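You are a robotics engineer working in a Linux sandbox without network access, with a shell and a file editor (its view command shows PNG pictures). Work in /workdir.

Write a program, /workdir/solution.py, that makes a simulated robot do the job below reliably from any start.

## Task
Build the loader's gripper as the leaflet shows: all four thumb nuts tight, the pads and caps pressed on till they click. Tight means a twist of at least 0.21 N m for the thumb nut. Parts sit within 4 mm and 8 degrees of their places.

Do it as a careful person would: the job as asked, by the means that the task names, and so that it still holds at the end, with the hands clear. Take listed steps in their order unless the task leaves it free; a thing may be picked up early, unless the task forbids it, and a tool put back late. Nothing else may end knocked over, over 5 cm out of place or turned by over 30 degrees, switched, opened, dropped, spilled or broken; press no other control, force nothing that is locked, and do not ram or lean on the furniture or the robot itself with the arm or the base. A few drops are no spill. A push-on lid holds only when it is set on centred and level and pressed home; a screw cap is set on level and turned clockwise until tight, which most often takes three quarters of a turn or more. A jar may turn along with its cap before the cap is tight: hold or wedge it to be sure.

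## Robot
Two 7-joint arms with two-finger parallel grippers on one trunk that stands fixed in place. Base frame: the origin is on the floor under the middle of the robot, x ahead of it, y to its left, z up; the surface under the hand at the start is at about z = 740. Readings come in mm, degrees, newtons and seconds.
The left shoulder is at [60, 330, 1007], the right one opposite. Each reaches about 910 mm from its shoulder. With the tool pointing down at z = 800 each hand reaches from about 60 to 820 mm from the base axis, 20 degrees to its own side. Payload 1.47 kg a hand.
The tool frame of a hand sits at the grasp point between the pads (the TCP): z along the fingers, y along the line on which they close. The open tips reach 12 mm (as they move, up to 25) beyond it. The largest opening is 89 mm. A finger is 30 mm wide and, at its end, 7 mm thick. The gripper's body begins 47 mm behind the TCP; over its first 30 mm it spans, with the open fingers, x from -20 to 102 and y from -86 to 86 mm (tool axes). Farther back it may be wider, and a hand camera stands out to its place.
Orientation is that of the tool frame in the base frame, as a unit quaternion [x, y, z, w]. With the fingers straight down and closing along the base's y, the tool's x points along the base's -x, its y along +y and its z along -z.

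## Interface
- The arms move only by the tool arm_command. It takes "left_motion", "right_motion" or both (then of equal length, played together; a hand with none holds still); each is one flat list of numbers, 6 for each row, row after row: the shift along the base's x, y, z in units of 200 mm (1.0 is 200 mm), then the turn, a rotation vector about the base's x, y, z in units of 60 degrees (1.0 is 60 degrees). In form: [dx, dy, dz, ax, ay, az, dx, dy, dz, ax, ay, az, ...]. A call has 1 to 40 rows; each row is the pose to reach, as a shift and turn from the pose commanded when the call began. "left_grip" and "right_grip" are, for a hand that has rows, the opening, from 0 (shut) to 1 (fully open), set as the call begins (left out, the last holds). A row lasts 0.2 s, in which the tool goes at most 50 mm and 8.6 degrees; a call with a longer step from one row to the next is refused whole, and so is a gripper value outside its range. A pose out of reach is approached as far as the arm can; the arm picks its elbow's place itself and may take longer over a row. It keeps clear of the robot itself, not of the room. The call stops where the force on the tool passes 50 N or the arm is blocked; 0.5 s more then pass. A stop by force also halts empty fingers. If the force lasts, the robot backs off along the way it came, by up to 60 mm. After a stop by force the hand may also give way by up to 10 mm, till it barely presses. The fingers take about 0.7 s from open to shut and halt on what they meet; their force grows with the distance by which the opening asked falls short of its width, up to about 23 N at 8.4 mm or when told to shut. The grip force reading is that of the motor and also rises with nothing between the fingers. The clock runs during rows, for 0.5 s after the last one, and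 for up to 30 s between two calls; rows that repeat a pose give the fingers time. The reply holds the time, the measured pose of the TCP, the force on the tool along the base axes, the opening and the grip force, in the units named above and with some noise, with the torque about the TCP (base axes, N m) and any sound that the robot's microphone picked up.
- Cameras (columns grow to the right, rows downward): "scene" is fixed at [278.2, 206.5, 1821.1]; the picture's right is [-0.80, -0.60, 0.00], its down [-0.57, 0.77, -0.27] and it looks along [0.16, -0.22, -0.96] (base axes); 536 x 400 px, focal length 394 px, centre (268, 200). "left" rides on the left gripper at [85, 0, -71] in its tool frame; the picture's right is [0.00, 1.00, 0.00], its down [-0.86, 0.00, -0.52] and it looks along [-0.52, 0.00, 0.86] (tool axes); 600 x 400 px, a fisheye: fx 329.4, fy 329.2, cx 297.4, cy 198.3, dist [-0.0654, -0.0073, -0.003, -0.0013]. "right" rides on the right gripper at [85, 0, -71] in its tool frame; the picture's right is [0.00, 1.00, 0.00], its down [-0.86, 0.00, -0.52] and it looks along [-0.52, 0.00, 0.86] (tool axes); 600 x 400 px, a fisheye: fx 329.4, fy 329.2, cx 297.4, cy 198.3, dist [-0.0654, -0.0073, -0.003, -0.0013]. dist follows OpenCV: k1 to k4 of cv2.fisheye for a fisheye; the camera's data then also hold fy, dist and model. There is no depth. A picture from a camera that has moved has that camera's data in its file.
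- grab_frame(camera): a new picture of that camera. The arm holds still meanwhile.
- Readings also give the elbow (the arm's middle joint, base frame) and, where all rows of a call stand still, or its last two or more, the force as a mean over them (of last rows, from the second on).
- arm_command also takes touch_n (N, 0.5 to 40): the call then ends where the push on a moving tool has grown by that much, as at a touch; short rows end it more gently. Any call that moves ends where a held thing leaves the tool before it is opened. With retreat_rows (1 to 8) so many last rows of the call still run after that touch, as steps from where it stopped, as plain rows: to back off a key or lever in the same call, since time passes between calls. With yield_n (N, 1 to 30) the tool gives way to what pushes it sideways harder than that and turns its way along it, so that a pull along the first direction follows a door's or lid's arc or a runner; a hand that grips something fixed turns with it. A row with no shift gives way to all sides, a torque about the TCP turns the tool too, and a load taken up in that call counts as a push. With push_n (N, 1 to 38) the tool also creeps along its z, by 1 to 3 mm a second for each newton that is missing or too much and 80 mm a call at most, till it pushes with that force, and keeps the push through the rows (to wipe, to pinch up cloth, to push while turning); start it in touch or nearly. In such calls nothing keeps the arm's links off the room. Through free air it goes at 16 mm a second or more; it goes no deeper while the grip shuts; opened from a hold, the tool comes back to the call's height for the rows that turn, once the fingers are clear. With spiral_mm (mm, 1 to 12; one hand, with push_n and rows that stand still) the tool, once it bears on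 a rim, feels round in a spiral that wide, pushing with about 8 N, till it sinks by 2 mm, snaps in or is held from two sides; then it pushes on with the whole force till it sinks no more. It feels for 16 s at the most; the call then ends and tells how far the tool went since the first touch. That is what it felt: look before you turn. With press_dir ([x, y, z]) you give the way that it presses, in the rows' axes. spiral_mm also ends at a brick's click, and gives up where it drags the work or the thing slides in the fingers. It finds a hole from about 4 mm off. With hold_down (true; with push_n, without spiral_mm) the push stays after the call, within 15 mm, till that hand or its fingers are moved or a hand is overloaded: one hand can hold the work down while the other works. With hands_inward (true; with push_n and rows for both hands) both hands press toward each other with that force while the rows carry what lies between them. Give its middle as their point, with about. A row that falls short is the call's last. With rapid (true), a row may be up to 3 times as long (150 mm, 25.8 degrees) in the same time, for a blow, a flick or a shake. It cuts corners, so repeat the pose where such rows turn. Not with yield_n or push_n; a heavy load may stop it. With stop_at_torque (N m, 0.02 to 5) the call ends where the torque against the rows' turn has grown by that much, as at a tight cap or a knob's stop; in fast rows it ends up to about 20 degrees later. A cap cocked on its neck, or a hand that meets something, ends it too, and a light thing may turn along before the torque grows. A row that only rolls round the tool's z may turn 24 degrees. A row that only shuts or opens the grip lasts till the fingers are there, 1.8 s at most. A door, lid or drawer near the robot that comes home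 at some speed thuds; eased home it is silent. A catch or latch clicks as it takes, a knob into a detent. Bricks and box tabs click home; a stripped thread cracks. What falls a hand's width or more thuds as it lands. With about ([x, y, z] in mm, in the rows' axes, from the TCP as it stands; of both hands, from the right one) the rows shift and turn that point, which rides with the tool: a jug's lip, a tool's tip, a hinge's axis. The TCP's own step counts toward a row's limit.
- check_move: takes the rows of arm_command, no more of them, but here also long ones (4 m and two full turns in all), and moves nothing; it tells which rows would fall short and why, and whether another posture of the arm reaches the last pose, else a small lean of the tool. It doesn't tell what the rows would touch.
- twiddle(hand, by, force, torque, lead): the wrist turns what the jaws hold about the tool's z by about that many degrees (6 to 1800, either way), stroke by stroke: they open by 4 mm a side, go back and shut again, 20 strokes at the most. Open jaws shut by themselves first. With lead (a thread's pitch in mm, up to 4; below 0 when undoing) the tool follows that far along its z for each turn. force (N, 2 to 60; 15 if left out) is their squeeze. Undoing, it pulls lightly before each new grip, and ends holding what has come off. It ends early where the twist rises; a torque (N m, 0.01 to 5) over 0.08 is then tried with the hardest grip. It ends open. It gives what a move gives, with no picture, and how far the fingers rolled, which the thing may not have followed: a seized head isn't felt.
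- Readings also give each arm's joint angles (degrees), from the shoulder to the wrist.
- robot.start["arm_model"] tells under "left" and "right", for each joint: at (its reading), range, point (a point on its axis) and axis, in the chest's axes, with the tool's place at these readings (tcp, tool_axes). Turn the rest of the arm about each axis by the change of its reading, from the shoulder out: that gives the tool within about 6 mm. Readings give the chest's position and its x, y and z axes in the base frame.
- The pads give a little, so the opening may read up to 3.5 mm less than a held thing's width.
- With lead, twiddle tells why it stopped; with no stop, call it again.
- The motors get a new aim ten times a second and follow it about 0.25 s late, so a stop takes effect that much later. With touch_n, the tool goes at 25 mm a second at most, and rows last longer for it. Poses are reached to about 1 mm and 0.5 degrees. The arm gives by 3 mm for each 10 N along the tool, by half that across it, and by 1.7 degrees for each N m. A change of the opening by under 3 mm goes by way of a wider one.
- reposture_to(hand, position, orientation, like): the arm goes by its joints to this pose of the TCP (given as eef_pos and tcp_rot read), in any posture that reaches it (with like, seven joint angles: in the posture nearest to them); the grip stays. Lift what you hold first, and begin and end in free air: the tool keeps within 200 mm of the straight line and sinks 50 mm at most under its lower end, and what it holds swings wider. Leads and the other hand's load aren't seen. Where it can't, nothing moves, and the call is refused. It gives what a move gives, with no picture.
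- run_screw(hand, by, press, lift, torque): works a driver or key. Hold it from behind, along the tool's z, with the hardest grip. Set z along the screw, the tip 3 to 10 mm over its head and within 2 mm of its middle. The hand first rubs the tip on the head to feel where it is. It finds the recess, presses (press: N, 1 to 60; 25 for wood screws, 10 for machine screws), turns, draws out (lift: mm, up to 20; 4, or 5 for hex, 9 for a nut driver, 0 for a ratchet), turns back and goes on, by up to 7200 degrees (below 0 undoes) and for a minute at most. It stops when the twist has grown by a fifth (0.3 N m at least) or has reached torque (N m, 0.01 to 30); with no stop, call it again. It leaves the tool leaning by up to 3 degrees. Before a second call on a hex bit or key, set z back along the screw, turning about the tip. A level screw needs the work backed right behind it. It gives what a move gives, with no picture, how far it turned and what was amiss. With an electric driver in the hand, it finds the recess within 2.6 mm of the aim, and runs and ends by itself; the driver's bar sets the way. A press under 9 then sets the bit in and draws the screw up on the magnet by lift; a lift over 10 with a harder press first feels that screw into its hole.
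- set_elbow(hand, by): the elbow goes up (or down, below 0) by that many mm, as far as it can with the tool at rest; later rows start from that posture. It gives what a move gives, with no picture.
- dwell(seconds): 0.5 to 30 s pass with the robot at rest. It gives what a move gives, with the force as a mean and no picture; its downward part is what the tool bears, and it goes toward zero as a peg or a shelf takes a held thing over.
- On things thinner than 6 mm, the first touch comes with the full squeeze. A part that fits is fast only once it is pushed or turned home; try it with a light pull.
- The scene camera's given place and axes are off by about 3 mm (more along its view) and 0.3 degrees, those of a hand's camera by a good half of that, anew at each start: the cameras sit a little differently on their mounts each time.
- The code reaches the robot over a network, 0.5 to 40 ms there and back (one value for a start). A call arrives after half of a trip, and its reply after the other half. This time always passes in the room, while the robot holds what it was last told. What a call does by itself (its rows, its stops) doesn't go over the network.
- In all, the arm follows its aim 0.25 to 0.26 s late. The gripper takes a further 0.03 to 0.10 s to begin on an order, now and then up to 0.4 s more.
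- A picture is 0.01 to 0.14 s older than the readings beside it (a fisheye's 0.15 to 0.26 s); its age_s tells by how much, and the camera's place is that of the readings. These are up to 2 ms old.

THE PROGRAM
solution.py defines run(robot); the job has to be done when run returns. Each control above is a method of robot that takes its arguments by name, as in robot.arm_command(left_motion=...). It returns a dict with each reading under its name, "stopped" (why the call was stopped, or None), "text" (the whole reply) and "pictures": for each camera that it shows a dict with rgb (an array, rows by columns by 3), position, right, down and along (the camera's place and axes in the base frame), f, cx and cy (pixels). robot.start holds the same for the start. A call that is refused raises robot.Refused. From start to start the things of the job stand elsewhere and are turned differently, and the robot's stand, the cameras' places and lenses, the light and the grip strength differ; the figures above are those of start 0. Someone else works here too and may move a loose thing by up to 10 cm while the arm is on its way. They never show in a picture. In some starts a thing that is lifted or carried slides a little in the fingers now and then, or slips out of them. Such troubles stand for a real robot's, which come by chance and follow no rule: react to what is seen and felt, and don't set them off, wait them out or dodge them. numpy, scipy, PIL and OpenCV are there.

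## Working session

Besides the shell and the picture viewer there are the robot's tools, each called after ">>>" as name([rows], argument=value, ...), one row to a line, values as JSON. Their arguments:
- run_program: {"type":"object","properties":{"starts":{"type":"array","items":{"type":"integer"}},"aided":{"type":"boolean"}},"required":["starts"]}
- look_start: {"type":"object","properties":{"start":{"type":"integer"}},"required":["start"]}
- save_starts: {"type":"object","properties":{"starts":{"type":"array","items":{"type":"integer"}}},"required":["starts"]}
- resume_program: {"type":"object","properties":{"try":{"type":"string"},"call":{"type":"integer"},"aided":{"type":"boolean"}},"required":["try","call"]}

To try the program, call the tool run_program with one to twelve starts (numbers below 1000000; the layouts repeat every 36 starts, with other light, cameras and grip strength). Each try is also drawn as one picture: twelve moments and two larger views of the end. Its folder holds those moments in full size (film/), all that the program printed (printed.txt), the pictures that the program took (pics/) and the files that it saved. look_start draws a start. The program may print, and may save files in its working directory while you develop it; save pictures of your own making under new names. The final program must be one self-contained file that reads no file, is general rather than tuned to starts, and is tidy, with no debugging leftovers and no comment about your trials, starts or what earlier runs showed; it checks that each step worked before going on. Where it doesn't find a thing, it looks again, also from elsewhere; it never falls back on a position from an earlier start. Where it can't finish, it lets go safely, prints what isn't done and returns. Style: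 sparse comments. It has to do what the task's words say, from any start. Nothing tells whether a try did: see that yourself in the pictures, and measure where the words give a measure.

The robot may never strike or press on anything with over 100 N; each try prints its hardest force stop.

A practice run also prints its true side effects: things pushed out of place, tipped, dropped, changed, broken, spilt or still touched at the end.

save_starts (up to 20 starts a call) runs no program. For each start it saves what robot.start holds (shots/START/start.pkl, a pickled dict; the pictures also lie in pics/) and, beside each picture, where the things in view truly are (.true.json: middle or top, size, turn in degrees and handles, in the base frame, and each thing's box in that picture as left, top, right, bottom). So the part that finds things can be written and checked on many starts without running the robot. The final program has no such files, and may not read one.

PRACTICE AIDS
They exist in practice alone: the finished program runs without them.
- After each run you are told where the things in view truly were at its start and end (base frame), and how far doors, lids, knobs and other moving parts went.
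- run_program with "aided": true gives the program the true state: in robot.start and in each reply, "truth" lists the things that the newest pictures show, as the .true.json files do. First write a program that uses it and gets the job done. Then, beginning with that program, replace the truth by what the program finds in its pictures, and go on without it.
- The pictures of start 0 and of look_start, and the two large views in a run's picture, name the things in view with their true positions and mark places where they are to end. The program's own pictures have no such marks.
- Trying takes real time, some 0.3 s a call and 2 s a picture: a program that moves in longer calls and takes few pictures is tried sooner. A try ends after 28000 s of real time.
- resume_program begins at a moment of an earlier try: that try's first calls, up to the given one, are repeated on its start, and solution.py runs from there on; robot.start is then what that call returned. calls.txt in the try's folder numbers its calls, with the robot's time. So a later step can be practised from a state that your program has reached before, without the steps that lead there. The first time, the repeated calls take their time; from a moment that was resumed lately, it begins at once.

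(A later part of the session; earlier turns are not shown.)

```bash
cd /workdir; cat src/d_view.py src/e_find.py
```

```text
# ---------------------------------------------------------------- cameras and edge fitting

class View:
    """One picture; `fix` corrects the camera's given place and axes (3 mm, 3 degrees)."""

    def __init__(self, picture, fix, covers=()):
        self.rgb = np.asarray(picture["rgb"])
        u, _, vt = np.linalg.svd(np.array([picture["right"], picture["down"], picture["along"]], float).T)
        self.given = pose(picture["position"], u @ vt)
        self.focal = np.array([picture["f"], picture.get("fy", picture["f"])], float)
        self.centre = np.array([picture["cx"], picture["cy"]], float)
        self.dist = np.asarray(picture.get("dist", ()), float).ravel()
        self.fisheye = picture.get("model") == "fisheye"
        self.covers = list(covers)
        self.tone = cv2.GaussianBlur(np.sqrt(self.rgb.astype(np.float32) + 8), (0, 0), 0.7)
        self.correct(fix)

    def correct(self, fix):
        self.frame = self.given @ pose(fix[:3], turn(fix[3:]))
        self.eye = self.frame[:3, 3]

    def stretch(self, angle):
        a, k = angle * angle, self.dist
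        return 1 + a * (k[0] + a * (k[1] + a * (k[2] + a * k[3])))

    def project(self, X):
        c = (np.asarray(X, float) - self.eye) @ self.frame[:3, :3]
        r = np.hypot(c[..., 0], c[..., 1]) + 1e-9
        if self.fisheye:
            angle = np.minimum(np.arctan2(r, c[..., 2]), 1.3)
            scale = angle * self.stretch(angle) / r
        else:
            scale = 1 / np.maximum(c[..., 2], 1.0)
        return self.centre + self.focal * c[..., :2] * scale[..., None]

    def ray(self, uv):
        m = (np.asarray(uv, float) - self.centre) / self.focal
        r = np.linalg.norm(m, axis=-1, keepdims=True) + 1e-9
        if not self.fisheye:
            return unit(np.concatenate([m, np.ones_like(r)], -1)) @ self.frame[:3, :3].T
        angle = r
        for _ in range(8):
            angle = r / self.stretch(angle)
        return np.concatenate([m / r * np.sin(angle), np.cos(angle)], -1) @ self.frame[:3, :3].T

    def on_plane(self, uv, z):
        ray = self.ray(uv)
        return self.eye + ray * ((z - self.eye[2]) / np.minimum(ray[..., 2], -1e-3))[..., None]

    def inside(self, uv, margin=4):
        h, w = self.rgb.shape[:2]
        ok = (uv > margin).all(-1) & (uv < np.array([w, h]) - 1 - margin).all(-1)
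        if self.fisheye:
            ok &= np.linalg.norm(uv - self.centre, axis=-1) < 0.93 * self.focal[0]
        return ok

    def sample(self, image, uv):
        uv = uv.astype(np.float32)
        return cv2.remap(image, uv[..., 0], uv[..., 1], cv2.INTER_LINEAR, borderMode=cv2.BORDER_REPLICATE)

    def hidden(self, X, things, grow):
        out = np.zeros(len(X), bool)
        for solids, T in things:
            back = inverse(T)
            local, eye = apply(back, X), apply(back, self.eye)
            for solid in solids:
                out |= solid.crossing(local, eye, grow) < 1
        return out

    def trace(self, things):
        """For each pixel: the point that it shows, and on which of the things (-1: on the table's plane)."""
        h, w = self.rgb.shape[:2]
        ends = self.on_plane(np.dstack(np.meshgrid(np.arange(w), np.arange(h))), TABLE)
        share, which = np.ones((h, w)), np.full((h, w), -1)
        for i, (solids, T) in enumerate(things):
            for solid in solids:
                uv = self.project(apply(T, solid.points @ solid.frame[:3, :3].T + solid.frame[:3, 3]))
                a, b = (np.clip(c, 0, [w, h]).astype(int) for c in (uv.min(0) - 25, uv.max(0) + 25))
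                box = np.s_[a[1]:b[1], a[0]:b[0]]
                t = solid.crossing(apply(inverse(T), self.eye), apply(inverse(T), ends[box]))
                which[box][t < share[box]] = i
                share[box] = np.minimum(share[box], t)
        return self.eye + share[..., None] * (ends - self.eye), which

    def edges(self, solids, T, others=()):
        """Points and tangents, in the thing's frame, of its edges that this picture shows."""
        eye = apply(inverse(T), self.eye)
        points, tangents = (np.vstack(a) for a in zip(*(s.edges(eye) for s in solids)))
        X = apply(T, points)
        ok = self.inside(self.project(X)) & ~self.hidden(X, [(solids, T)], -0.3)
        ok[ok] = ~(self.hidden(X[ok], others, -0.3) | self.hidden(X[ok], self.covers, 1.0))
        return points[ok], tangents[ok]

    def across(self, X, tangents):
        uv = self.project(X)
        t = unit(self.project(X + 0.1 * tangents) - uv)
        return uv, t, np.stack([-t[..., 1], t[..., 0]], -1)

    def search(self, X, tangents, reach):
        """The nearest clear step in the picture across each edge point, and how clear it is."""
        uv, t, n = self.across(X, tangents)
        s = np.arange(-reach - 1.5, reach + 1.51, 0.5)
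        line = uv[:, None] + s[None, :, None] * n[:, None]
        profile = sum(self.sample(self.tone, line + k * t[:, None]) for k in (-1.2, 0, 1.2)) / 3
        step = np.linalg.norm(profile[:, 3:] - profile[:, :-3], axis=2) / 1.5
        s = (s[3:] + s[:-3]) / 2
        peak = (step[:, 1:-1] >= step[:, :-2]) & (step[:, 1:-1] >= step[:, 2:])
        merit = peak * np.sqrt(step[:, 1:-1]) * np.exp(-0.5 * (s[1:-1] / (0.7 * reach)) ** 2)
        i, rows = merit.argmax(1) + 1, np.arange(len(uv))
        a, b, c = step[rows, i - 1], step[rows, i], step[rows, i + 1]
        offset = s[i] + 0.25 * np.clip((c - a) / np.maximum(2 * b - a - c, 1e-6), -2, 2)
        return uv + offset[:, None] * n, n, np.clip((b - 0.08) / 0.35, 0, 1) * (merit.max(1) > 0)


def solve(residuals, weights, x, prior, scale, start=None):
    """Robust Gauss-Newton; `prior` is each parameter's spread about `start`."""
    start = np.zeros(len(x)) if start is None else start
    r = residuals(x)
    J = np.stack([(residuals(x + 1e-3 * e) - r) / 1e-3 for e in np.eye(len(x))], 1)
    step = np.zeros(len(x))
    for _ in range(5):
        w = weights / (1 + ((r + J @ step) / scale) ** 2) ** 1.5
        H = J.T @ (J * w[:, None]) + np.diag(prior ** -2.0)
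        step = -np.linalg.solve(H, J.T @ (w * r) + (x - start) / prior ** 2)
    return x + step, r + J @ step, H


def moved(T, x, pivot):
    """T shifted by x[:3] and turned by x[3:] about a point, all in the base frame."""
    R = turn(x[3:6])
    return pose(pivot + R @ (T[:3, 3] - pivot) + x[:3], R @ T[:3, :3])


Fit = namedtuple("Fit", "T support count")


def fit(views, solids, T, spread, others=(), reaches=(5, 3, 2, 1.5), axes=np.eye(3), pivot=None):
    """The pose that lays the thing's edges on the pictures, the share of them that is found, and their number.

    `spread` tells how far it may lie from T: three shifts along `axes` and three turns about them.
    """
    pivot = apply(T, middle(solids)) if pivot is None else pivot
    spread = np.array(spread, float)
    free = spread > 0
    basis = np.kron(np.eye(2), axes)[:, free]
    x = np.zeros(free.sum())
    for reach in reaches:
        now, seen = moved(T, basis @ x, pivot), []
        for view in views:
            P, t = view.edges(solids, now, others)
            if len(P) > 3:
                seen.append((view, P, *view.search(apply(now, P), t @ now[:3, :3].T, reach)))
        if not seen:
            return Fit(T, 0.0, 0)

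        def residuals(y):
            M = moved(T, basis @ y, pivot)
            return np.concatenate([((v.project(apply(M, P)) - q) * n).sum(1) for v, P, q, n, _ in seen])

        weights = np.concatenate([s[-1] for s in seen])
        x, r, _ = solve(residuals, weights, x, spread[free], reach / 3)
    return Fit(moved(T, basis @ x, pivot), float(np.sum(np.sqrt(weights) * (np.abs(r) < 0.9)) / max(len(r), 20)), len(r))


def merit(hit):
    """Edges found count for a pose and edges missed against it."""
    return (hit.support - 0.45) * hit.count


def best_fit(views, solids, starts, *settings, **more):
    return max((fit(views, solids, T, *settings, **more) for T in starts), key=lambda hit: hit.support)


ON_TABLE = (20, 20, 0, 0, 0, 20)


# ---------------------------------------------------------------- finding things by colour and outline

def log_colours(view):
    c = np.log(cv2.GaussianBlur(view.rgb.astype(np.float32), (0, 0), 0.8) + 3)
    return np.dstack([c[..., 0] - c[..., 1], c[..., 2] - c[..., 1], c.mean(2)])


def table_colour(view):
    grid = np.mgrid[380:760:10, -450:450:10].reshape(2, -1).T
    uv = view.project(np.c_[grid, np.full(len(grid), TABLE)])
    c = view.sample(log_colours(view), uv[view.inside(uv)][None])[0]
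    first = np.median(c[c[:, 1] <= np.percentile(c[:, 1], 40)], axis=0)
    return np.median(c[np.abs(c[:, :2] - first[:2]).max(1) < 0.05], axis=0)


def colour_masks(c):
    """Which pixels have each kind's colour; `c` is log red, blue and brightness against the table's."""
    red, blue, light = c[..., 0], c[..., 1], c[..., 2]
    hue, strength = np.degrees(np.arctan2(blue, red)), np.hypot(red, blue)
    grey = (0.9 * blue - 0.43 * red > 0.065) & (strength < 0.33) & (red < 0.1)
    yellow = (hue > -105) & (hue < -62) & (strength > 0.17)
    return {
        "table": (0.9 * blue - 0.43 * red <= 0.065) & (strength < 0.12),
        "fixture": grey,
        "slide rail": grey & (light > -0.6),
        "air cylinder": grey | (light < -1.2),
        "finger lever": grey & (light > -1.1),
        "thumb nut": (grey & (light < -0.33)) | ((light < -1.1) & (strength < 0.33)),
        "flanged bush": yellow,
        "spacer sleeve": yellow,
        "toggle link": (hue > -62) & (hue < -22) & (strength > 0.22),
        "jaw pad": (np.abs(hue) < 22) & (strength > 0.3),
        "cover plate": (np.abs(hue) > 152) & (strength > 0.33),
        "port cap": (hue > 105) & (hue < 150) & (strength > 0.36),
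    }


def grown(mask, by):
    return cv2.dilate(mask.astype(np.uint8), disc(by)) > 0


class Plan:
    """A picture laid onto the table's plane, where each thing shows as its shadow from the camera."""

    def __init__(self, view, table, low, high, step):
        self.view, self.low, self.step = view, np.array(low, float), step
        x, y = np.meshgrid(np.arange(low[0], high[0], step), np.arange(low[1], high[1], step))
        uv = view.project(np.dstack([x, y, np.full(x.shape, TABLE)]))
        self.shape = x.shape
        self.seen = view.inside(uv) & ~grown(self.shadow(view.covers), 3 / step)
        colours = view.sample(log_colours(view), uv) - table
        bare = self.seen & (np.abs(colours[..., :2]).max(2) < 0.05)
        if bare.mean() > 0.05:
            colours -= np.median(colours[bare], axis=0)
        self.colours = colours
        self.masks = {k: m & self.seen for k, m in colour_masks(colours).items()}
        bare = cv2.erode(self.masks["table"].astype(np.uint8), np.ones((5, 5), np.uint8))
        count, labels, stats, _ = cv2.connectedComponentsWithStats(bare)
        wide = [i for i in range(1, count) if stats[i, 4] * step ** 2 > 1500]
        self.top = np.zeros(self.shape, np.uint8)
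        if wide:
            cv2.fillConvexPoly(self.top, cv2.convexHull(cv2.findNonZero(np.isin(labels, wide).astype(np.uint8))), 1)
        self.top = self.top > 0

    def cast(self, X):
        eye = self.view.eye
        scale = (eye[2] - TABLE) / np.maximum(eye[2] - X[..., 2:], 8.0)
        return (eye[:2] + (X[..., :2] - eye[:2]) * scale - self.low) / self.step

    def shadow(self, things, corner=(0, 0), shape=None):
        mask = np.zeros(shape or self.shape, np.uint8)
        for solids, T in things:
            for solid in solids:
                outline = (self.cast(apply(T, solid.corners)) - corner) * 8
                cv2.fillConvexPoly(mask, cv2.convexHull(outline.astype(np.int32)), 1, shift=3)
        return mask > 0

    def share(self, kind, solids, T, others):
        """How much of the thing's shadow has its colour."""
        body = self.shadow([(solids, T)]) & self.seen & ~self.shadow(others)
        return float(self.masks[kind][body].mean()) if body.sum() > 10 else 1.0

    def under(self, cell, T, solids):
        """T shifted so that the shadow of the thing's middle falls on this cell."""
        eye, mid = self.view.eye, apply(T, middle(solids))
        xy = eye[:2] + (self.low + cell * self.step - eye[:2]) * (eye[2] - mid[2]) / (eye[2] - TABLE)
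        return shifted(T, np.r_[xy - mid[:2], 0])

    def slide(self, solids, T, inner, outer, play):
        """The best shift of the thing's shadow within `play` cells: its score and the pose."""
        cells = self.cast(apply(T, corners_of(solids)))
        rim = int(np.ceil(7 / self.step))
        a, b = np.floor(cells.min(0)).astype(int) - rim, np.ceil(cells.max(0)).astype(int) + rim + 1
        body = self.shadow([(solids, T)], a, tuple(b - a)[::-1])
        ring = grown(body, rim) & ~grown(body, 1)
        size, centre = tuple(int(v) for v in b - a + 2 * play), tuple((a + b - 1) / 2)
        score = sum(cv2.matchTemplate(cv2.getRectSubPix(field, size, centre), np.float32(m / m.sum()), cv2.TM_CCORR)
                    for field, m in ((inner, body), (outer, ring)))
        _, best, _, at = cv2.minMaxLoc(score)
        return best - 1, self.under(self.cast(apply(T, middle(solids))) + at - play, T, solids)

    def find(self, kind, solids, rests, yaws, known=(), anywhere=False):
        """Poses at which the picture shows such a thing, best first, each with a score up to 1."""
        taken = grown(self.shadow(known), 1)
        own = self.masks[kind] & ~taken
        unknown = taken | ~self.seen | (~self.top & ~own)
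        around = ~own if anywhere else self.masks["table"]
        inner = np.float32(np.pad((own + 0.35 * (taken | ~self.seen))[1:-1, 1:-1], 1))
        outer = np.float32(np.maximum(around, 0.75 * unknown))
        left = cv2.morphologyEx(np.uint8(own & (self.top | anywhere)), cv2.MORPH_OPEN, np.ones((2, 2), np.uint8))
        size = max(np.prod(np.sort(np.ptp(s.corners, axis=0))[:2]) for s in solids) / self.step ** 2
        size = max(size, 0.5 * max(cv2.contourArea(np.float32(s.outline)) for s in solids) / self.step ** 2)
        found = []
        count, labels, stats, centres = cv2.connectedComponentsWithStats(left)
        for i in range(1, count):
            if not 0.4 * size < stats[i, 4] < 60 * size:
                continue
            blob = labels == i
            if kind in ("flanged bush", "spacer sleeve"):
                red, blue = self.colours[blob].mean(0)[:2]
                if (red > -0.195 * blue) != (kind == "flanged bush"):
                    continue
            for _ in range(3):
                cells = cv2.findNonZero(np.uint8(blob))[:, 0]
                centre, play = (cells.min(0) + cells.max(0)) / 2, np.ptp(cells, axis=0) // 2 + 2
                tries = [(R, yaw) for R, steps in zip(rests, yaws) for yaw in steps]
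                _, T = max((self.slide(solids, self.under(centre, flat(0, 0, TABLE, yaw) @ R, solids), inner, outer, play)
                            for R, yaw in tries), key=lambda hit: hit[0])
                score, T = self.slide(solids, T, inner, outer, np.array([4, 4]))
                if score < 0.35:
                    break
                found.append((score, T))
                blob &= ~grown(self.shadow([(solids, T)]), 3 / self.step)
                if blob.sum() < 0.6 * size:
                    break
        return sorted(found, key=lambda hit: -hit[0])
```

```bash
cd /workdir; cat src/f_bench.py src/g_stray.py
```

```text
# ---------------------------------------------------------------- what is where on the bench

class Trouble(Exception):
    """A step didn't work out; it may be tried afresh."""


class Dropped(Trouble):
    """The held part has left the fingers."""


class Unseen(Trouble):
    """A part felt right, but the pictures don't show it in its seat."""


class Part:
    """`seen_from`: the distance of the picture that gave its pose; `doubt`: how far it may stick out of its hold."""

    def __init__(self, kind, T, seen_from=np.inf):
        self.kind, self.T, self.seen_from, self.doubt = kind, T, seen_from, 0.0
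        self.solids, self.kit = SHAPES[kind], KIT[kind]

    def thing(self):
        return self.solids, self.T

    def centre(self):
        return apply(self.T, middle(self.solids))

    def play(self, shift, spin, rise=0.0):
        return shift, shift, rise, 0, 0, spin * bool(self.kit.period or 20 < tilt_of(self.T) < 160)


def flipped(solids, T, way=(180, 0, 0)):
    """The pose turned over about the middle of the part's body."""
    centre = middle(solids if solids[0].round_as else solids[:1])
    return T @ pose(centre, turn(way)) @ pose(-centre)


class Bench:
    def __init__(self, views):
        self.loose, self.fitted, self.pictures, self.last_seen = [], [], [], None
        plans = [Plan(v, v.table, (150, -700), (1350, 700), 3.0) for v in views]
        hits = [T for p in plans for _, T in p.find("fixture", FIXTURE, [np.eye(4)], [range(-105, -70, 5)], anywhere=True)[:1]]
        hit = best_fit(views, FIXTURE, hits, ON_TABLE) if hits else None
        if not hit or hit.support < 0.35:
            raise Trouble("the fixture isn't in sight")
        self.base = hit.T
        self.find_leaflet(views)

    def find_leaflet(self, views):
        plans = [Plan(v, v.table, (150, -700), (1350, 700), 4.0) for v in views]
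        bare = np.float32(np.any([p.masks["table"] for p in plans], axis=0))
        foot, play = [block(0, 100, -215, 215, 0, 0.1)], np.array([28, 70])
        _, self.leaflet = max((plans[0].slide(foot, self.base @ flat(0, 230, 0, yaw), 1 - bare, bare, play)
                               for yaw in range(66, 115, 2)), key=lambda hit: hit[0])

    def built(self, without=None):
        return [(FIXTURE, self.base)] + [p.thing() for p in self.fitted if p is not without]

    def things(self, without=None):
        return self.built(without) + [(LEAFLET, self.leaflet)] + [p.thing() for p in self.loose if p is not without]

    def upright(self):
        return [(LEAFLET, self.leaflet), (WALLS, self.base)]

    def obstacles(self, without=None):
        return self.things(without) + [(WALLS, self.base)]

    def on_table(self, p, margin=0.0):
        return TABLE_TOP.distance(apply(inverse(self.base), p)) < -margin

    def in_sight(self, view, part):
        """The share of the part that this picture can show."""
        X = apply(part.T, np.vstack([s.points[::2] for s in part.solids]))
        ok = view.inside(view.project(X), 8) & ~view.hidden(X, view.covers, 1.0)
        return float((ok & ~view.hidden(X, self.things(part), -0.5)).mean())

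    def confirm(self, plan, part):
        """Refit a loose part in this picture; False if it isn't there."""
        view, others = plan.view, self.things(part)
        far = np.linalg.norm(part.centre() - view.eye)
        reaches = (10, 6, 3, 2, 1.5) if far < 0.7 * part.seen_from else (4, 2, 1.5)
        T, support, _ = fit([view], part.solids, part.T, part.play(5, 5), others, reaches)
        if support < 0.5 or plan.share(part.kind, part.solids, T, others) < 0.4:
            return False
        if far < 1.3 * part.seen_from:
            part.T, part.seen_from = T, far
        return True

    def study(self, view, centre, radius, step):
        """Bring the list of loose parts up to date around a point; gives those that the picture shows."""
        plan = Plan(view, view.table, centre[:2] - radius, centre[:2] + radius, step)
        shown = []
        for part in [p for p in self.loose if np.abs(p.centre() - centre)[:2].max() < radius - 40]:
            sight = self.in_sight(view, part)
            if sight > 0.45 and self.confirm(plan, part):
                shown.append(part)
            elif sight > 0.8 and np.linalg.norm(part.centre() - view.eye) < max(1.5 * part.seen_from, 350):
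                note('gone', part.kind, part.T[:3, 3])  #DEV
                self.lose(part)
        for kind, kit in KIT.items():
            if sum(p.kind == kind for p in self.fitted) == kit.count:
                continue
            yaws = np.arange(0, kit.period, 5 if kind == "finger lever" else 10) if kit.period else [0]
            for score, T in plan.find(kind, SHAPES[kind], [np.eye(4)], [yaws], self.things()):
                part = Part(kind, T, np.linalg.norm(T[:3, 3] - view.eye))
                twins = [T, T @ flat(0, 0, 0, 180)] if kind == "cover plate" else [T]
                part.T, support, _ = best_fit([view], part.solids, twins, part.play(20, 20), self.things(), (8, 5, 3, 2, 1.5))
                clear = all(apart(part.centre(), p.centre()) > 12 for p in self.loose)
                if clear and score > 0.4 and support > 0.6 and score + support > 1.25 and self.in_sight(view, part) > 0.6:
                    note('new', kind, part.T[:3, 3], heading(part.T[:, 0]), score, support)  #DEV
                    self.loose.append(part)
                    shown.append(part)
        return shown

    def lose(self, part):
        self.loose, self.fitted = ([p for p in parts if p is not part] for parts in (self.loose, self.fitted))
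        self.last_seen = part.centre()

    def turned_over(self, view, part):
        """Whether a round part that was taken to be upright stands on its head."""
        if part.kit.period or part.kit.reversible or tilt_of(part.T) > 1:
            return False
        hits = [fit([view], part.solids, T, part.play(2, 0), self.things(part)) for T in (part.T, flipped(part.solids, part.T))]
        note('over', part.kind, [round(merit(h)) for h in hits])  #DEV
        return merit(hits[1]) > merit(hits[0]) + 3

    def seated(self, views, part):
        """Whether the pictures show a part at its pose, which is brought up to date."""
        hit = max((fit(views, part.solids, raised(part.T, h), part.play(0.7, 2, 1), self.things(part)) for h in (0, 3, 6)), key=merit)
        shift = hit.T[:3, 3] - part.T[:3, 3]
        note('seated', part.kind, shift, (inverse(self.base) @ hit.T)[:2, 3], heading((inverse(self.base) @ hit.T)[:, 0]), hit.support, hit.count)  #DEV
        if hit.support < 0.4 or abs(shift[2]) > 1.6 or np.hypot(*shift[:2]) > 2.5:
            return False
        part.T = raised(hit.T, -shift[2])
        return True

    def levers(self):
        return [p for p in self.fitted if p.kind == "finger lever"]

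    def refit_levers(self, views):
        for lever in self.levers():
            for angles in (range(-4, 5, 2), range(-50, 51, 2)):
                hit = max((fit(views, lever.solids, lever.T @ flat(0, 0, 0, angle), (0.3, 0.3, 0, 0, 0, 2), self.things(lever),
                               (4, 2, 1.5), pivot=lever.T[:3, 3]) for angle in angles), key=merit)
                note('lever', (inverse(self.base) @ hit.T)[:2, 3], heading((inverse(self.base) @ hit.T)[:, 0]), hit.support)  #DEV
                if hit.support > 0.45:
                    lever.T = hit.T
                    break

    def missing(self):
        return [kind for kind, kit in KIT.items() if sum(p.kind == kind for p in self.loose + self.fitted) < kit.count]


def calibrate(views, base):
    """Fit the fixture's pose and both hand cameras' errors together to these pictures."""
    names = sorted({v.name for v in views})
    x, prior = np.zeros(3 + 6 * len(names)), np.array([5, 5, 2] + [1.8, 1.8, 1.8, 0.2, 0.2, 0.2] * len(names))

    def place(y):
        for view in views:
            view.correct(y[3 + 6 * names.index(view.name):][:6])
        return moved(base, np.r_[y[:2], 0, 0, 0, y[2]], base[:3, 3])

    for reach in (9, 6, 4, 2.5, 1.5, 1.5):
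        T, seen = place(x), []
        for view in views:
            P, t = view.edges(FIXTURE, T)
            seen.append((view, P, *view.search(apply(T, P), t @ T[:3, :3].T, reach)))

        def residuals(y):
            M = place(y)
            return np.concatenate([((v.project(apply(M, P)) - q) * n).sum(1) for v, P, q, n, _ in seen])

        x, r, _ = solve(residuals, np.concatenate([s[-1] for s in seen]) * 0.3, x, prior, reach / 3)
    note('calibrated', x, float(np.median(np.abs(r))))  #DEV
    return place(x), {name: x[3 + 6 * i:][:6] for i, name in enumerate(names)}


# ---------------------------------------------------------------- finding a part that has fallen

GREY = ("slide rail", "air cylinder", "finger lever", "thumb nut")
YELLOW = ("flanged bush", "spacer sleeve")


def balanced(view, bare):
    colours = log_colours(view) - view.table
    bare = bare & (np.abs(colours[..., :2]).max(2) < 0.06)
    return colours - np.median(colours[bare], axis=0) if bare.mean() > 0.02 else colours


class Clue:
    """What a picture tells of a stray part: for each pixel from 1 (it shows there) to -1 (it does not)."""

    def __init__(self, view, bench, kind):
        self.view, things = view, bench.things()
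        self.points, which = view.trace(things + view.covers)
        self.depth = np.linalg.norm(self.points - view.eye, axis=2)
        family = next((f for f in (GREY, YELLOW) if kind in f), (kind,))
        similar = [SHAPES[k] for k in family] + [LEAFLET] + [FIXTURE] * (kind in GREY)
        alike = np.isin(which, [i for i, (solids, _) in enumerate(things) if any(solids is s for s in similar)])
        table = (which < 0) & bench.on_table(self.points, 6)
        alike = grown(alike | ((which < 0) & ~table), 3)
        colours = balanced(view, table)
        own = colour_masks(colours)[kind]
        self.sign = np.where(own, np.float32(~alike), -1.0).astype(np.float32)
        for old in bench.pictures:
            if kind in GREY and old.name == view.name and np.linalg.norm(old.eye - view.eye) < 8:
                before, window = old.sample(balanced(old, table), old.project(self.points))[..., 2], np.ones((3, 3))
                lighter, darker = colours[..., 2] - cv2.dilate(before, window), cv2.erode(before, window) - colours[..., 2]
                change, open_ = darker if kind == "thumb nut" else lighter, own & alike & (which >= 0)
                strong = max(0.15, 0.55 * cv2.medianBlur(change * open_, 5).max()) if kind == "thumb nut" else 0.15
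                self.sign[open_] = np.select([change > strong, np.maximum(lighter, darker) > 0.1], [1, 0.1], -0.25)[open_]
        pixels = np.dstack(np.meshgrid(np.arange(which.shape[1]), np.arange(which.shape[0])))
        self.sign[grown(which >= len(things), 5) | ~view.inside(pixels)] = 0

    def at(self, X):
        """The sign for each point in space, and whether the picture can show that point."""
        uv = self.view.project(X)
        shown = self.view.inside(uv)
        u, v = np.rint(uv * shown[:, None]).astype(int).T
        shown &= np.linalg.norm(X - self.view.eye, axis=1) < self.depth[v, u] + 1
        return self.sign[v, u] * shown, shown

    def spots(self, area):
        """Places behind the patches that could be the part, with their size against that area."""
        patches = cv2.morphologyEx(np.uint8(self.sign > 0.5), cv2.MORPH_OPEN, np.ones((3, 3), np.uint8))
        count, labels = cv2.connectedComponents(cv2.dilate(patches, np.ones((5, 5), np.uint8)))
        for label in range(1, count):
            patch = (labels == label) & (patches > 0)
            size = np.sum((self.depth[patch] / self.view.focal[0]) ** 2) / area
            if size > 0.15:
                yield np.median(self.points[patch], axis=0), size


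def suspects(clues, kind):
    """Places where these pictures suggest a stray part of this kind, the likeliest first."""
    solids = SHAPES[kind]
    a, b, c = np.sort(np.ptp(solids[0].corners, axis=0))
    spots = [(p, min(size, 1)) for clue in clues for p, size in clue.spots(0.5 * (a + b) * c)]
    places, near = [], 25 + 0.25 * c
    while spots:
        weight, p = max(((sum(w for q, w in spots if apart(p, q) < near), p) for p, _ in spots), key=lambda s: s[0])
        group = [(q, w) for q, w in spots if apart(p, q) < near]
        spots = [(q, w) for q, w in spots if apart(p, q) >= near]
        p = np.average([q for q, _ in group], axis=0, weights=[w for _, w in group])
        watching = sum(clue.at((p + 12 * UP)[None])[1][0] for clue in clues)
        places.append((weight / (watching + 1), p))
    return [p for weight, p in sorted(places, key=lambda s: -s[0]) if weight > 0.12]


def likely_poses(clues, bench, kind, spot):
    """Poses in which the part fills the space where the pictures agree on it."""
    solids, random = SHAPES[kind], np.random.default_rng(0)
    centre, size = middle(solids), np.ptp(corners_of(solids), axis=0)
    half, step = 45 + 0.6 * size.max(), 1.2 + size.max() / 120
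    low, high = np.r_[spot[:2] - half, TABLE - 3], np.r_[spot[:2] + half, spot[2] + 45 + 0.3 * size.max()]
    grid = np.stack(np.meshgrid(*(np.arange(a, b, step) for a, b in zip(low, high)), indexing="ij"), -1)
    X = grid.reshape(-1, 3)
    signs = np.array([clue.at(X)[0] for clue in clues])
    yes, no = np.maximum(signs, 0).sum(0), np.maximum(-signs, 0).sum(0)
    field = (yes - 2 * no) / (yes + 2 * no + 1)
    field[X[:, 2] < TABLE - 1] = -1
    live = np.flatnonzero(field > -0.3)
    field[live[distances(X[live], bench.things(), 1) < -1]] = -1
    seeds = X[field > 0.5 * max(field.max(), 0.2)]
    if len(seeds) < 20:
        return []
    field = gaussian_filter(field.reshape(grid.shape[:3]), 0.7)
    cloud = centre + random.uniform(-0.5, 0.5, (20000, 3)) * (size + 12)
    depth = distances(cloud, [(solids, np.eye(4))], 10)
    inner, outer = cloud[(depth < -0.5) & (depth > -4)][:160] - centre, cloud[(depth > 2) & (depth < 6)][:160] - centre

    def scores(R, p):
        def values(points):
            cells = np.rint((points @ R.transpose(0, 2, 1) + (p - low)[:, None]) / step).astype(int)
            return field[tuple(np.clip(cells, 0, np.array(field.shape) - 1).transpose(2, 0, 1))]
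        return values(inner).mean(1) - 0.5 * np.maximum(values(outer), 0).mean(1)

    R, p = Rotation.random(30000, random).as_matrix(), random.choice(seeds, 30000)
    score = scores(R, p)
    for keep, shift, spin in ((1000, 4, 10), (500, 2, 5), (300, 1, 2)):
        best = np.argsort(-score)[:keep]
        R, p, score = R[best], p[best], score[best]
        for _ in range(20):
            turns = random.normal(0, spin, (keep, 3)) * np.minimum(1, 60 / np.roll([size, np.roll(size, 1)], 1, 1).max(0))
            R2, p2 = R @ Rotation.from_rotvec(turns, degrees=True).as_matrix(), p + random.normal(0, shift, (keep, 3))
            new = scores(R2, p2)
            better = new > score
            R[better], p[better], score[better] = R2[better], p2[better], new[better]
    note('likely', kind, float(score.max()))  #DEV
    return distinct(kind, [pose(p[i], R[i]) @ pose(-centre) for i in np.argsort(-score) if score[i] > 0.1], 40)


def distinct(kind, poses, most):
    kept = []
    for T in poses:
        if len(kept) < most and not any(same_place(kind, T, M, 2) for M in kept):
            kept.append(T)
    return kept


def same_place(kind, A, B, within):
    """Whether the part takes up the same space in both poses."""
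    solids = SHAPES[kind]
    return distances(apply(A, corners_of(solids)), [(solids, B)]).max() < within


def pose_of(clues, bench, kind, spot):
    """The pose of a stray part of this kind near the spot, or None."""
    solids, kit, things = SHAPES[kind], KIT[kind], bench.things()
    views = sorted((clue.view for clue in clues if clue.at((spot + 12 * UP)[None])[1][0]), key=lambda v: np.linalg.norm(v.eye - spot))[:7]
    long = np.eye(3)[np.ptp(solids[0].corners, axis=0).argmax()]
    ways = [long * angle for angle in range(0, 360, 45)] if kit.period else [(0, 0, 0), (180, 0, 0)]

    def ranked(starts, others, reaches):
        return sorted((fit(views, solids, T, (5, 5, 5, 15, 15, 15), others, reaches) for T in starts), key=merit, reverse=True)

    hits = ranked(likely_poses(clues, bench, kind, spot), (), (12, 7, 3))
    for _ in range(2):
        starts = [flipped(solids, T, way) for T in distinct(kind, [hit.T for hit in hits], 2 if kit.period else 6) for way in ways]
        hits = ranked(starts + [flipped(solids, T, (0, 0, 180)) for T in starts if kit.period == 360], things, (9, 5, 3, 2, 1.5))
    note('pose', kind, apply(hits[0].T, middle(solids)), tilt_of(hits[0].T), hits[0].support, hits[0].count, [(round(tilt_of(h.T)), round(merit(h))) for h in hits[:8]]) if hits else 0  #DEV
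    if not hits or hits[0].support < 0.52 or hits[0].count < 60:
        return None
    return flipped(solids, hits[0].T) if kit.reversible and hits[0].T[2, 2] < 0 else hits[0].T
```

```bash
cd /workdir; cat src/h_hand.py src/i_mover.py
```

```text
# ---------------------------------------------------------------- arms

LIMB = 44.0


class Hand:
    def __init__(self, robot, readings, name):
        self.robot, self.readings, self.name = robot, readings, name
        self.side = 1 if name == "left" else -1
        model, chest = robot.start["arm_model"][name], np.array(robot.start["chest position"])
        self.at, self.limits = np.array(model["at"]), np.array(model["range"])
        self.points, self.axes = np.array(model["point"]) + chest, unit(np.array(model["axis"]))
        self.rest = pose(np.array(model["tcp"]) + chest, self.tool()[:3, :3])
        self.shoulder = self.points[0]
        self.span = np.linalg.norm(np.diff(self.points[[1, 3, 5]], axis=0), axis=1).sum()
        wrist = apply(inverse(self.rest), self.points[5])
        self.wrist_back, self.wrist_aside = -wrist[2], np.hypot(*wrist[:2])
        self.fix = np.zeros(6)
        self.table = table_colour(View(robot.start["pictures"][name], self.fix))
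        self.load = self.hold = self.width = None
        self.snapped = False
        self.aim, self.parked = self.tool(), False

    def read(self, what):
        return self.readings[f"{self.name}_{what}"]

    def tool(self):
        return pose(self.read("eef_pos"), Rotation.from_quat(self.read("tcp_rot")).as_matrix())

    def opening(self):
        return float(self.read("gripper_width"))

    def angles(self):
        return np.array(self.read("joint angles"), float)

    def thing(self):
        return hand_solids(self.opening()) + [CAMERA_BODY], self.tool()

    def skin(self):
        points = hand_skin(round(self.opening()))
        return np.vstack([points, apply(self.hold, skin(self.load.solids))]) if self.load else points

    def forward(self, q):
        R, t, points, axes = np.eye(3), np.zeros(3), [], []
        for point, axis, angle in zip(self.points, self.axes, q - self.at):
            points.append(R @ point + t)
            axes.append(R @ axis)
            Q = turn(axis * angle)
            t, R = t + R @ (point - Q @ point), R @ Q
        return pose(t, R) @ self.rest, np.array(points), np.array(axes)

    def outward(self, p):
        return unit((p[:3] - self.shoulder) * [1, 1, 0])

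    def slack(self, T):
        """How much longer the arm is than this pose needs."""
        z = T[:3, 2]
        neck = T[:3, 3] - self.wrist_back * z
        out = self.outward(neck)
        return self.span - np.linalg.norm(neck - self.wrist_aside * unit(out - (out @ z) * z) - self.shoulder)

    def limbs(self, q):
        """Centres of balls of radius LIMB round elbow, forearm and wrist, which stand out to the arm's own side."""
        _, points, axes = self.forward(q)
        elbow, wrist = points[3] + 85 * self.side * axes[3], points[5] + 60 * self.side * axes[5]
        return np.array([elbow, (elbow + wrist) / 2, wrist, points[5]])

    def refine(self, T, q):
        """The posture near q, with the same third joint, that gives this pose; or None."""
        q, free = np.array(q, float), [0, 1, 3, 4, 5, 6]
        for _ in range(40):
            M, points, axes = self.forward(q)
            error = np.r_[T[:3, 3] - M[:3, 3], 300 * cv2.Rodrigues(T[:3, :3] @ M[:3, :3].T)[0].ravel()]
            if np.linalg.norm(error) < 0.1:
                return q
            J = np.hstack([np.cross(axes, M[:3, 3] - points), 300 * axes]).T[:, free]
            q[free] += np.clip(np.degrees(np.linalg.solve(J.T @ J + 25 * np.eye(6), J.T @ error)), -20, 20)
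        return None

    def joints(self, T, tuck=0.0, margin=3.0):
        """The posture that gives this pose with the elbow straight up, or tucked in by an angle; or None."""
        if self.slack(T) < -3:
            return None
        swing = -self.side * heading(T[:3, 3] - self.shoulder)
        q = self.refine(T, [swing - tuck, 15, tuck, 100, 0, 55, wrap(swing + self.side * heading(-T[:3, 0]) - 180)])
        if q is not None:
            q[6] = wrap(q[6])
            if ((q > self.limits[:, 0] + margin) & (q < self.limits[:, 1] - margin)).all():
                return q
        return None

    def between(self, a, b, step=3.0):
        return np.linspace(a, b, int(np.abs(b - a).max() / step) + 2)

    def leaned(self, T, slack=4.0, pivot=None):
        """T, with the tool leaning outward no more than the arm's reach demands."""
        pivot = T[:3, 3] if pivot is None else pivot
        axis = np.cross(self.outward(T[:3, 3]), UP)
        for angle in np.arange(0, 50, 0.5):
            M = moved(T, np.r_[0, 0, 0, axis * angle], pivot)
            if self.slack(M) >= slack:
                break
        return M

    def call(self, control, aim, /, **arguments):
        """`aim` is the pose that the call commands; moves scatter about it, so later ones start from it."""
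        try:
            reply = getattr(self.robot, control)(**arguments)
        except self.robot.Refused as refusal:
            raise Trouble(f"{control} was refused: {refusal}") from None
        self.readings.update(reply)
        if aim is None or reply["stopped"] or np.linalg.norm(aim[:3, 3] - self.read("eef_pos")) > 8:
            self.resync()
        else:
            self.aim = aim
        log_call(self, control, arguments, reply)  #DEV
        self.snapped |= "snap" in str(reply.get("heard"))
        if self.load and self.opening() < self.width - 5:
            part, self.load = self.load, None
            raise Dropped(f"the {part.kind} slipped out")
        return reply

    def resync(self):
        now = self.tool()
        self.aim = now if angle_between(self.aim, now) > 0.7 else pose(now[:3, 3], self.aim[:3, :3])

    def rows(self, rows, opening=None, **options):
        rows = np.array(rows, float)
        if opening is not None:
            options[f"{self.name}_grip"] = float(np.clip(opening / 89, 0, 1))
        options[f"{self.name}_motion"] = (rows / [200, 200, 200, 60, 60, 60]).ravel().tolist()
        aim = None if "push_n" in options else moved(self.aim, rows[-1], self.aim[:3, 3])
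        return self.call("arm_command", aim, **options)

    def by(self, shift, spin=(0, 0, 0), step=30.0, **options):
        """A straight move from the commanded pose; it ends early at a stop."""
        whole = np.r_[shift, spin].astype(float)
        n = int(np.ceil(max(np.linalg.norm(shift) / step, np.linalg.norm(spin) / 8, 1)))
        for done in range(0, n, 40):
            reply = self.rows(np.outer(np.arange(1, min(n - done, 40) + 1) / n, whole), **options)
            if reply["stopped"]:
                break
        return reply

    def line(self, T, **options):
        return self.by(*np.split(offset(self.aim, T), 2), **options)

    def grip(self, opening):
        return self.rows(np.zeros((1, 6)), opening)

    def swing(self, q):
        T = self.forward(q)[0]
        self.unhindered(self.call("reposture_to", T, hand=self.name, position=T[:3, 3].tolist(),
                                  orientation=Rotation.from_matrix(T[:3, :3]).as_quat().tolist(), like=q.tolist()))

    def glide(self, way):
        """Follow a chain of close poses at an easy pace."""
        steps = [max(np.linalg.norm(B[:3, 3] - A[:3, 3]) / 28, angle_between(A, B) / 7) for A, B in zip(way, way[1:])]
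        along = np.r_[0, np.cumsum(np.add(steps, 1e-6))]
        marks = np.interp(np.linspace(0, along[-1], int(along[-1]) + 2)[1:], along, np.arange(len(way)))
        way = [moved(way[i], offset(way[i], way[i + 1]) * (mark - i), way[i][:3, 3])
               for mark, i in zip(marks, np.minimum(marks.astype(int), len(way) - 2))]
        for done in range(0, len(way), 22):
            self.unhindered(self.rows([offset(self.aim, T) for T in way[done:done + 22]]))

    def unhindered(self, reply):
        if reply["stopped"]:
            raise Trouble(f"the {self.name} arm was stopped on its way")

    def view_of(self, picture):
        view = View(picture, self.fix)
        view.name, view.table, view.tool = self.name, self.table, view.given @ inverse(CAMERA)
        view.covers = [(hand_solids(self.opening()), view.tool)]
        return view

    def look(self):
        time.sleep(0.5)
        reply = self.robot.grab_frame(camera=self.name)
        view = self.view_of(reply["pictures"][self.name])
        log_view(view, reply)  #DEV
        return view


@lru_cache(None)
def hand_skin(opening):
    return skin(hand_solids(opening) + [CAMERA_BODY])


# ---------------------------------------------------------------- moving about

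def aimed(x, y, z, yaw, pitch=0.0):
    """A tool pose; at yaw 0 the camera is toward -x, and pitch lifts the camera's side."""
    return pose([x, y, z], turn([0, 0, yaw]) @ DOWN @ turn([0, pitch, 0]))


def upward(T):
    """The steepest way up on which the jaws slide off what is between them."""
    return unit(UP - T[2, 1] * T[:3, 1])


class Mover:
    def __init__(self, robot):
        self.robot, self.readings = robot, dict(robot.start)
        self.hands = [Hand(robot, self.readings, name) for name in ("left", "right")]
        self.bench = None

    def other(self, hand):
        return self.hands[hand is self.hands[0]]

    def elbow_room(self, hand, q):
        balls = hand.limbs(q)
        return min(gap(balls, self.bench.upright() + self.bench.built(), 80), balls[:, 2].min() - TABLE - 45) - LIMB

    def posture(self, hand, T, margin=3.0):
        """Joint angles for a pose, with the elbow tucked in as far as the walls demand; or None."""
        for tuck in (0, 25, 50):
            q = hand.joints(T, tuck, margin)
            if q is None or self.elbow_room(hand, q) > 0:
                return q
        return None

    def lowest(self, hand, T, relief, least):
        """The height from which hand and load clear everything, at this place and in this attitude."""
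        X = hand.skin()
        for _ in range(2):
            T = raised(T, relief.lift(apply(hand.leaned(T), X), least))
        return T[2, 3]

    def route(self, hand, goal):
        """Postures to swing through: the lowest way on which hand and arm stay clear."""
        relief, X, now = Relief(self.bench.obstacles(hand.load)), hand.skin(), hand.angles()
        other, room = [self.other(hand).thing()], min(0, self.elbow_room(hand, now) - 1)
        heights = [max(T[2, 3], self.lowest(hand, T, relief, 48) + 3) for T in (hand.aim, goal)]

        def free(q):
            P = apply(hand.forward(q)[0], X)
            return relief.lift(P, 48) < 4 and self.elbow_room(hand, q) > room and gap(P, other, 10) >= 10

        for detour in (None, "in front", "elbow in"):
            for floor in np.arange(min(heights), max(1130, min(heights) + 1), 20):
                first, last = (hand.leaned(raised(T, max(z, floor) - T[2, 3])) for T, z in zip((hand.aim, goal), heights))
                a, b = hand.refine(first, now), self.posture(hand, last, 1)
                if b is None:
                    break
                qs = [now if a is None else a, b]
                if detour == "in front":
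                    via = hand.joints(aimed(420, 200 * hand.side, floor, 180))
                    qs[1:1] = [np.r_[via[:6], q[6]] for q in qs]
                if detour == "elbow in":
                    qs[1:1] = [hand.refine(T, q + np.array([-1, 0, 1, 0, 0, 0, 0]) * (40 - q[2])) for T, q in zip((first, last), qs)]
                if all(q is not None for q in qs) and all(free(q) for a, b in zip(qs, qs[1:]) for q in hand.between(a, b)[1:]):
                    return first, qs
        raise Trouble(f"the {hand.name} arm has no free way")

    def swing_over(self, hand, goal):
        first, qs = self.route(hand, goal)
        if first[2, 3] > hand.aim[2, 3] + 3:
            hand.unhindered(hand.line(first))
        for a, b in zip(qs, qs[1:]):
            for q in np.linspace(a, b, int(abs(b[0] - a[0]) / 65) + 2)[1:]:
                hand.swing(q)

    def carry(self, hand, goal):
        """Take the load over the goal, gently and no higher than need be; False if the arm has to swing for it."""
        a, b = hand.angles(), self.posture(hand, hand.leaned(goal), 1)
        if b is None or b[2]:
            return False
        relief = Relief(self.bench.obstacles(hand.load), 12 + hand.load.doubt)
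        # The wrist turns first: rows that turn it far would draw the elbow outward.
        turned = np.r_[a[:6], b[6]] if abs(b[6] - a[6]) > 30 else a
        qs = hand.between(turned, b, 0.7)
        way = [hand.forward(q)[0] for q in qs]
        z = np.array([self.lowest(hand, T, relief, 22 + hand.load.doubt) for T in way])
        z[0] = max(hand.aim[2, 3], *(self.lowest(hand, hand.forward(q)[0], relief, 22) for q in hand.between(a, turned)))
        z[-1] = max(z[-1], goal[2, 3])
        along = np.r_[0, np.cumsum([apart(A[:3, 3], B[:3, 3]) + angle_between(A, B) for A, B in zip(way, way[1:])])]
        z = (z - np.maximum(np.abs(along - along[:, None]) - 15, 0)).max(1)
        way = [hand.leaned(raised(T, height - T[2, 3]), 3) for T, height in zip(way, z)]
        q = hand.refine(way[0], turned)
        if z.max() > 1000 or q is None or min(self.elbow_room(hand, q) for q in qs[::4]) < 0:
            return False
        hand.unhindered(hand.line(hand.leaned(raised(hand.aim, z[0] - hand.aim[2, 3]), 3), step=20))
        if turned is not a:
            hand.swing(q)
        hand.glide([hand.aim] + way[1:])
        return True

    def travel(self, hand, goal):
        if not self.other(hand).parked:
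            self.park(self.other(hand))
        hand.parked = False
        if not (hand.load and self.carry(hand, goal)):
            self.swing_over(hand, goal)
        goal = hand.leaned(goal, 3)
        if hand.aim[2, 3] > goal[2, 3] + 1:
            hand.unhindered(hand.line(goal, step=20))

    def park(self, hand):
        self.swing_over(hand, aimed(300, 330 * hand.side, 1060, 180))
        hand.parked = True

    def spread(self, hand, opening):
        """Set the empty fingers' opening, after rising to where there is room for that."""
        if abs(hand.opening() - opening) > 2:
            X = apply(hand.aim, np.vstack([hand_skin(round(opening)), hand.skin()]))
            lift = Relief(self.bench.things()).lift(X, 48)
            if lift > 0:
                hand.line(hand.leaned(raised(hand.aim, lift + 3)))
            hand.grip(opening)

    def viewpoint(self, hand, p, yaw, pitch=0.0, back=0.0):
        """A pose over p, clear of everything, that this hand can take at about this yaw; or None."""
        relief = Relief(self.bench.obstacles(), 24)
        for more in (0, 20, -20, 45, -45):
            T = aimed(*p, yaw + more, pitch)
            T = shifted(T, back * unit(T[:3, 0] * [1, 1, 0]))
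            for inward in (0, 50, 100):
                M = shifted(T, inward * unit(np.r_[self.bench.base[:2, 3] - [150, 0] - p[:2], 0]))
                lift = max(0.0, self.lowest(hand, M, relief, 60) - M[2, 3])
                if lift < 90 and self.posture(hand, hand.leaned(raised(M, lift)), 8) is not None:
                    return raised(M, lift)
        return None
```

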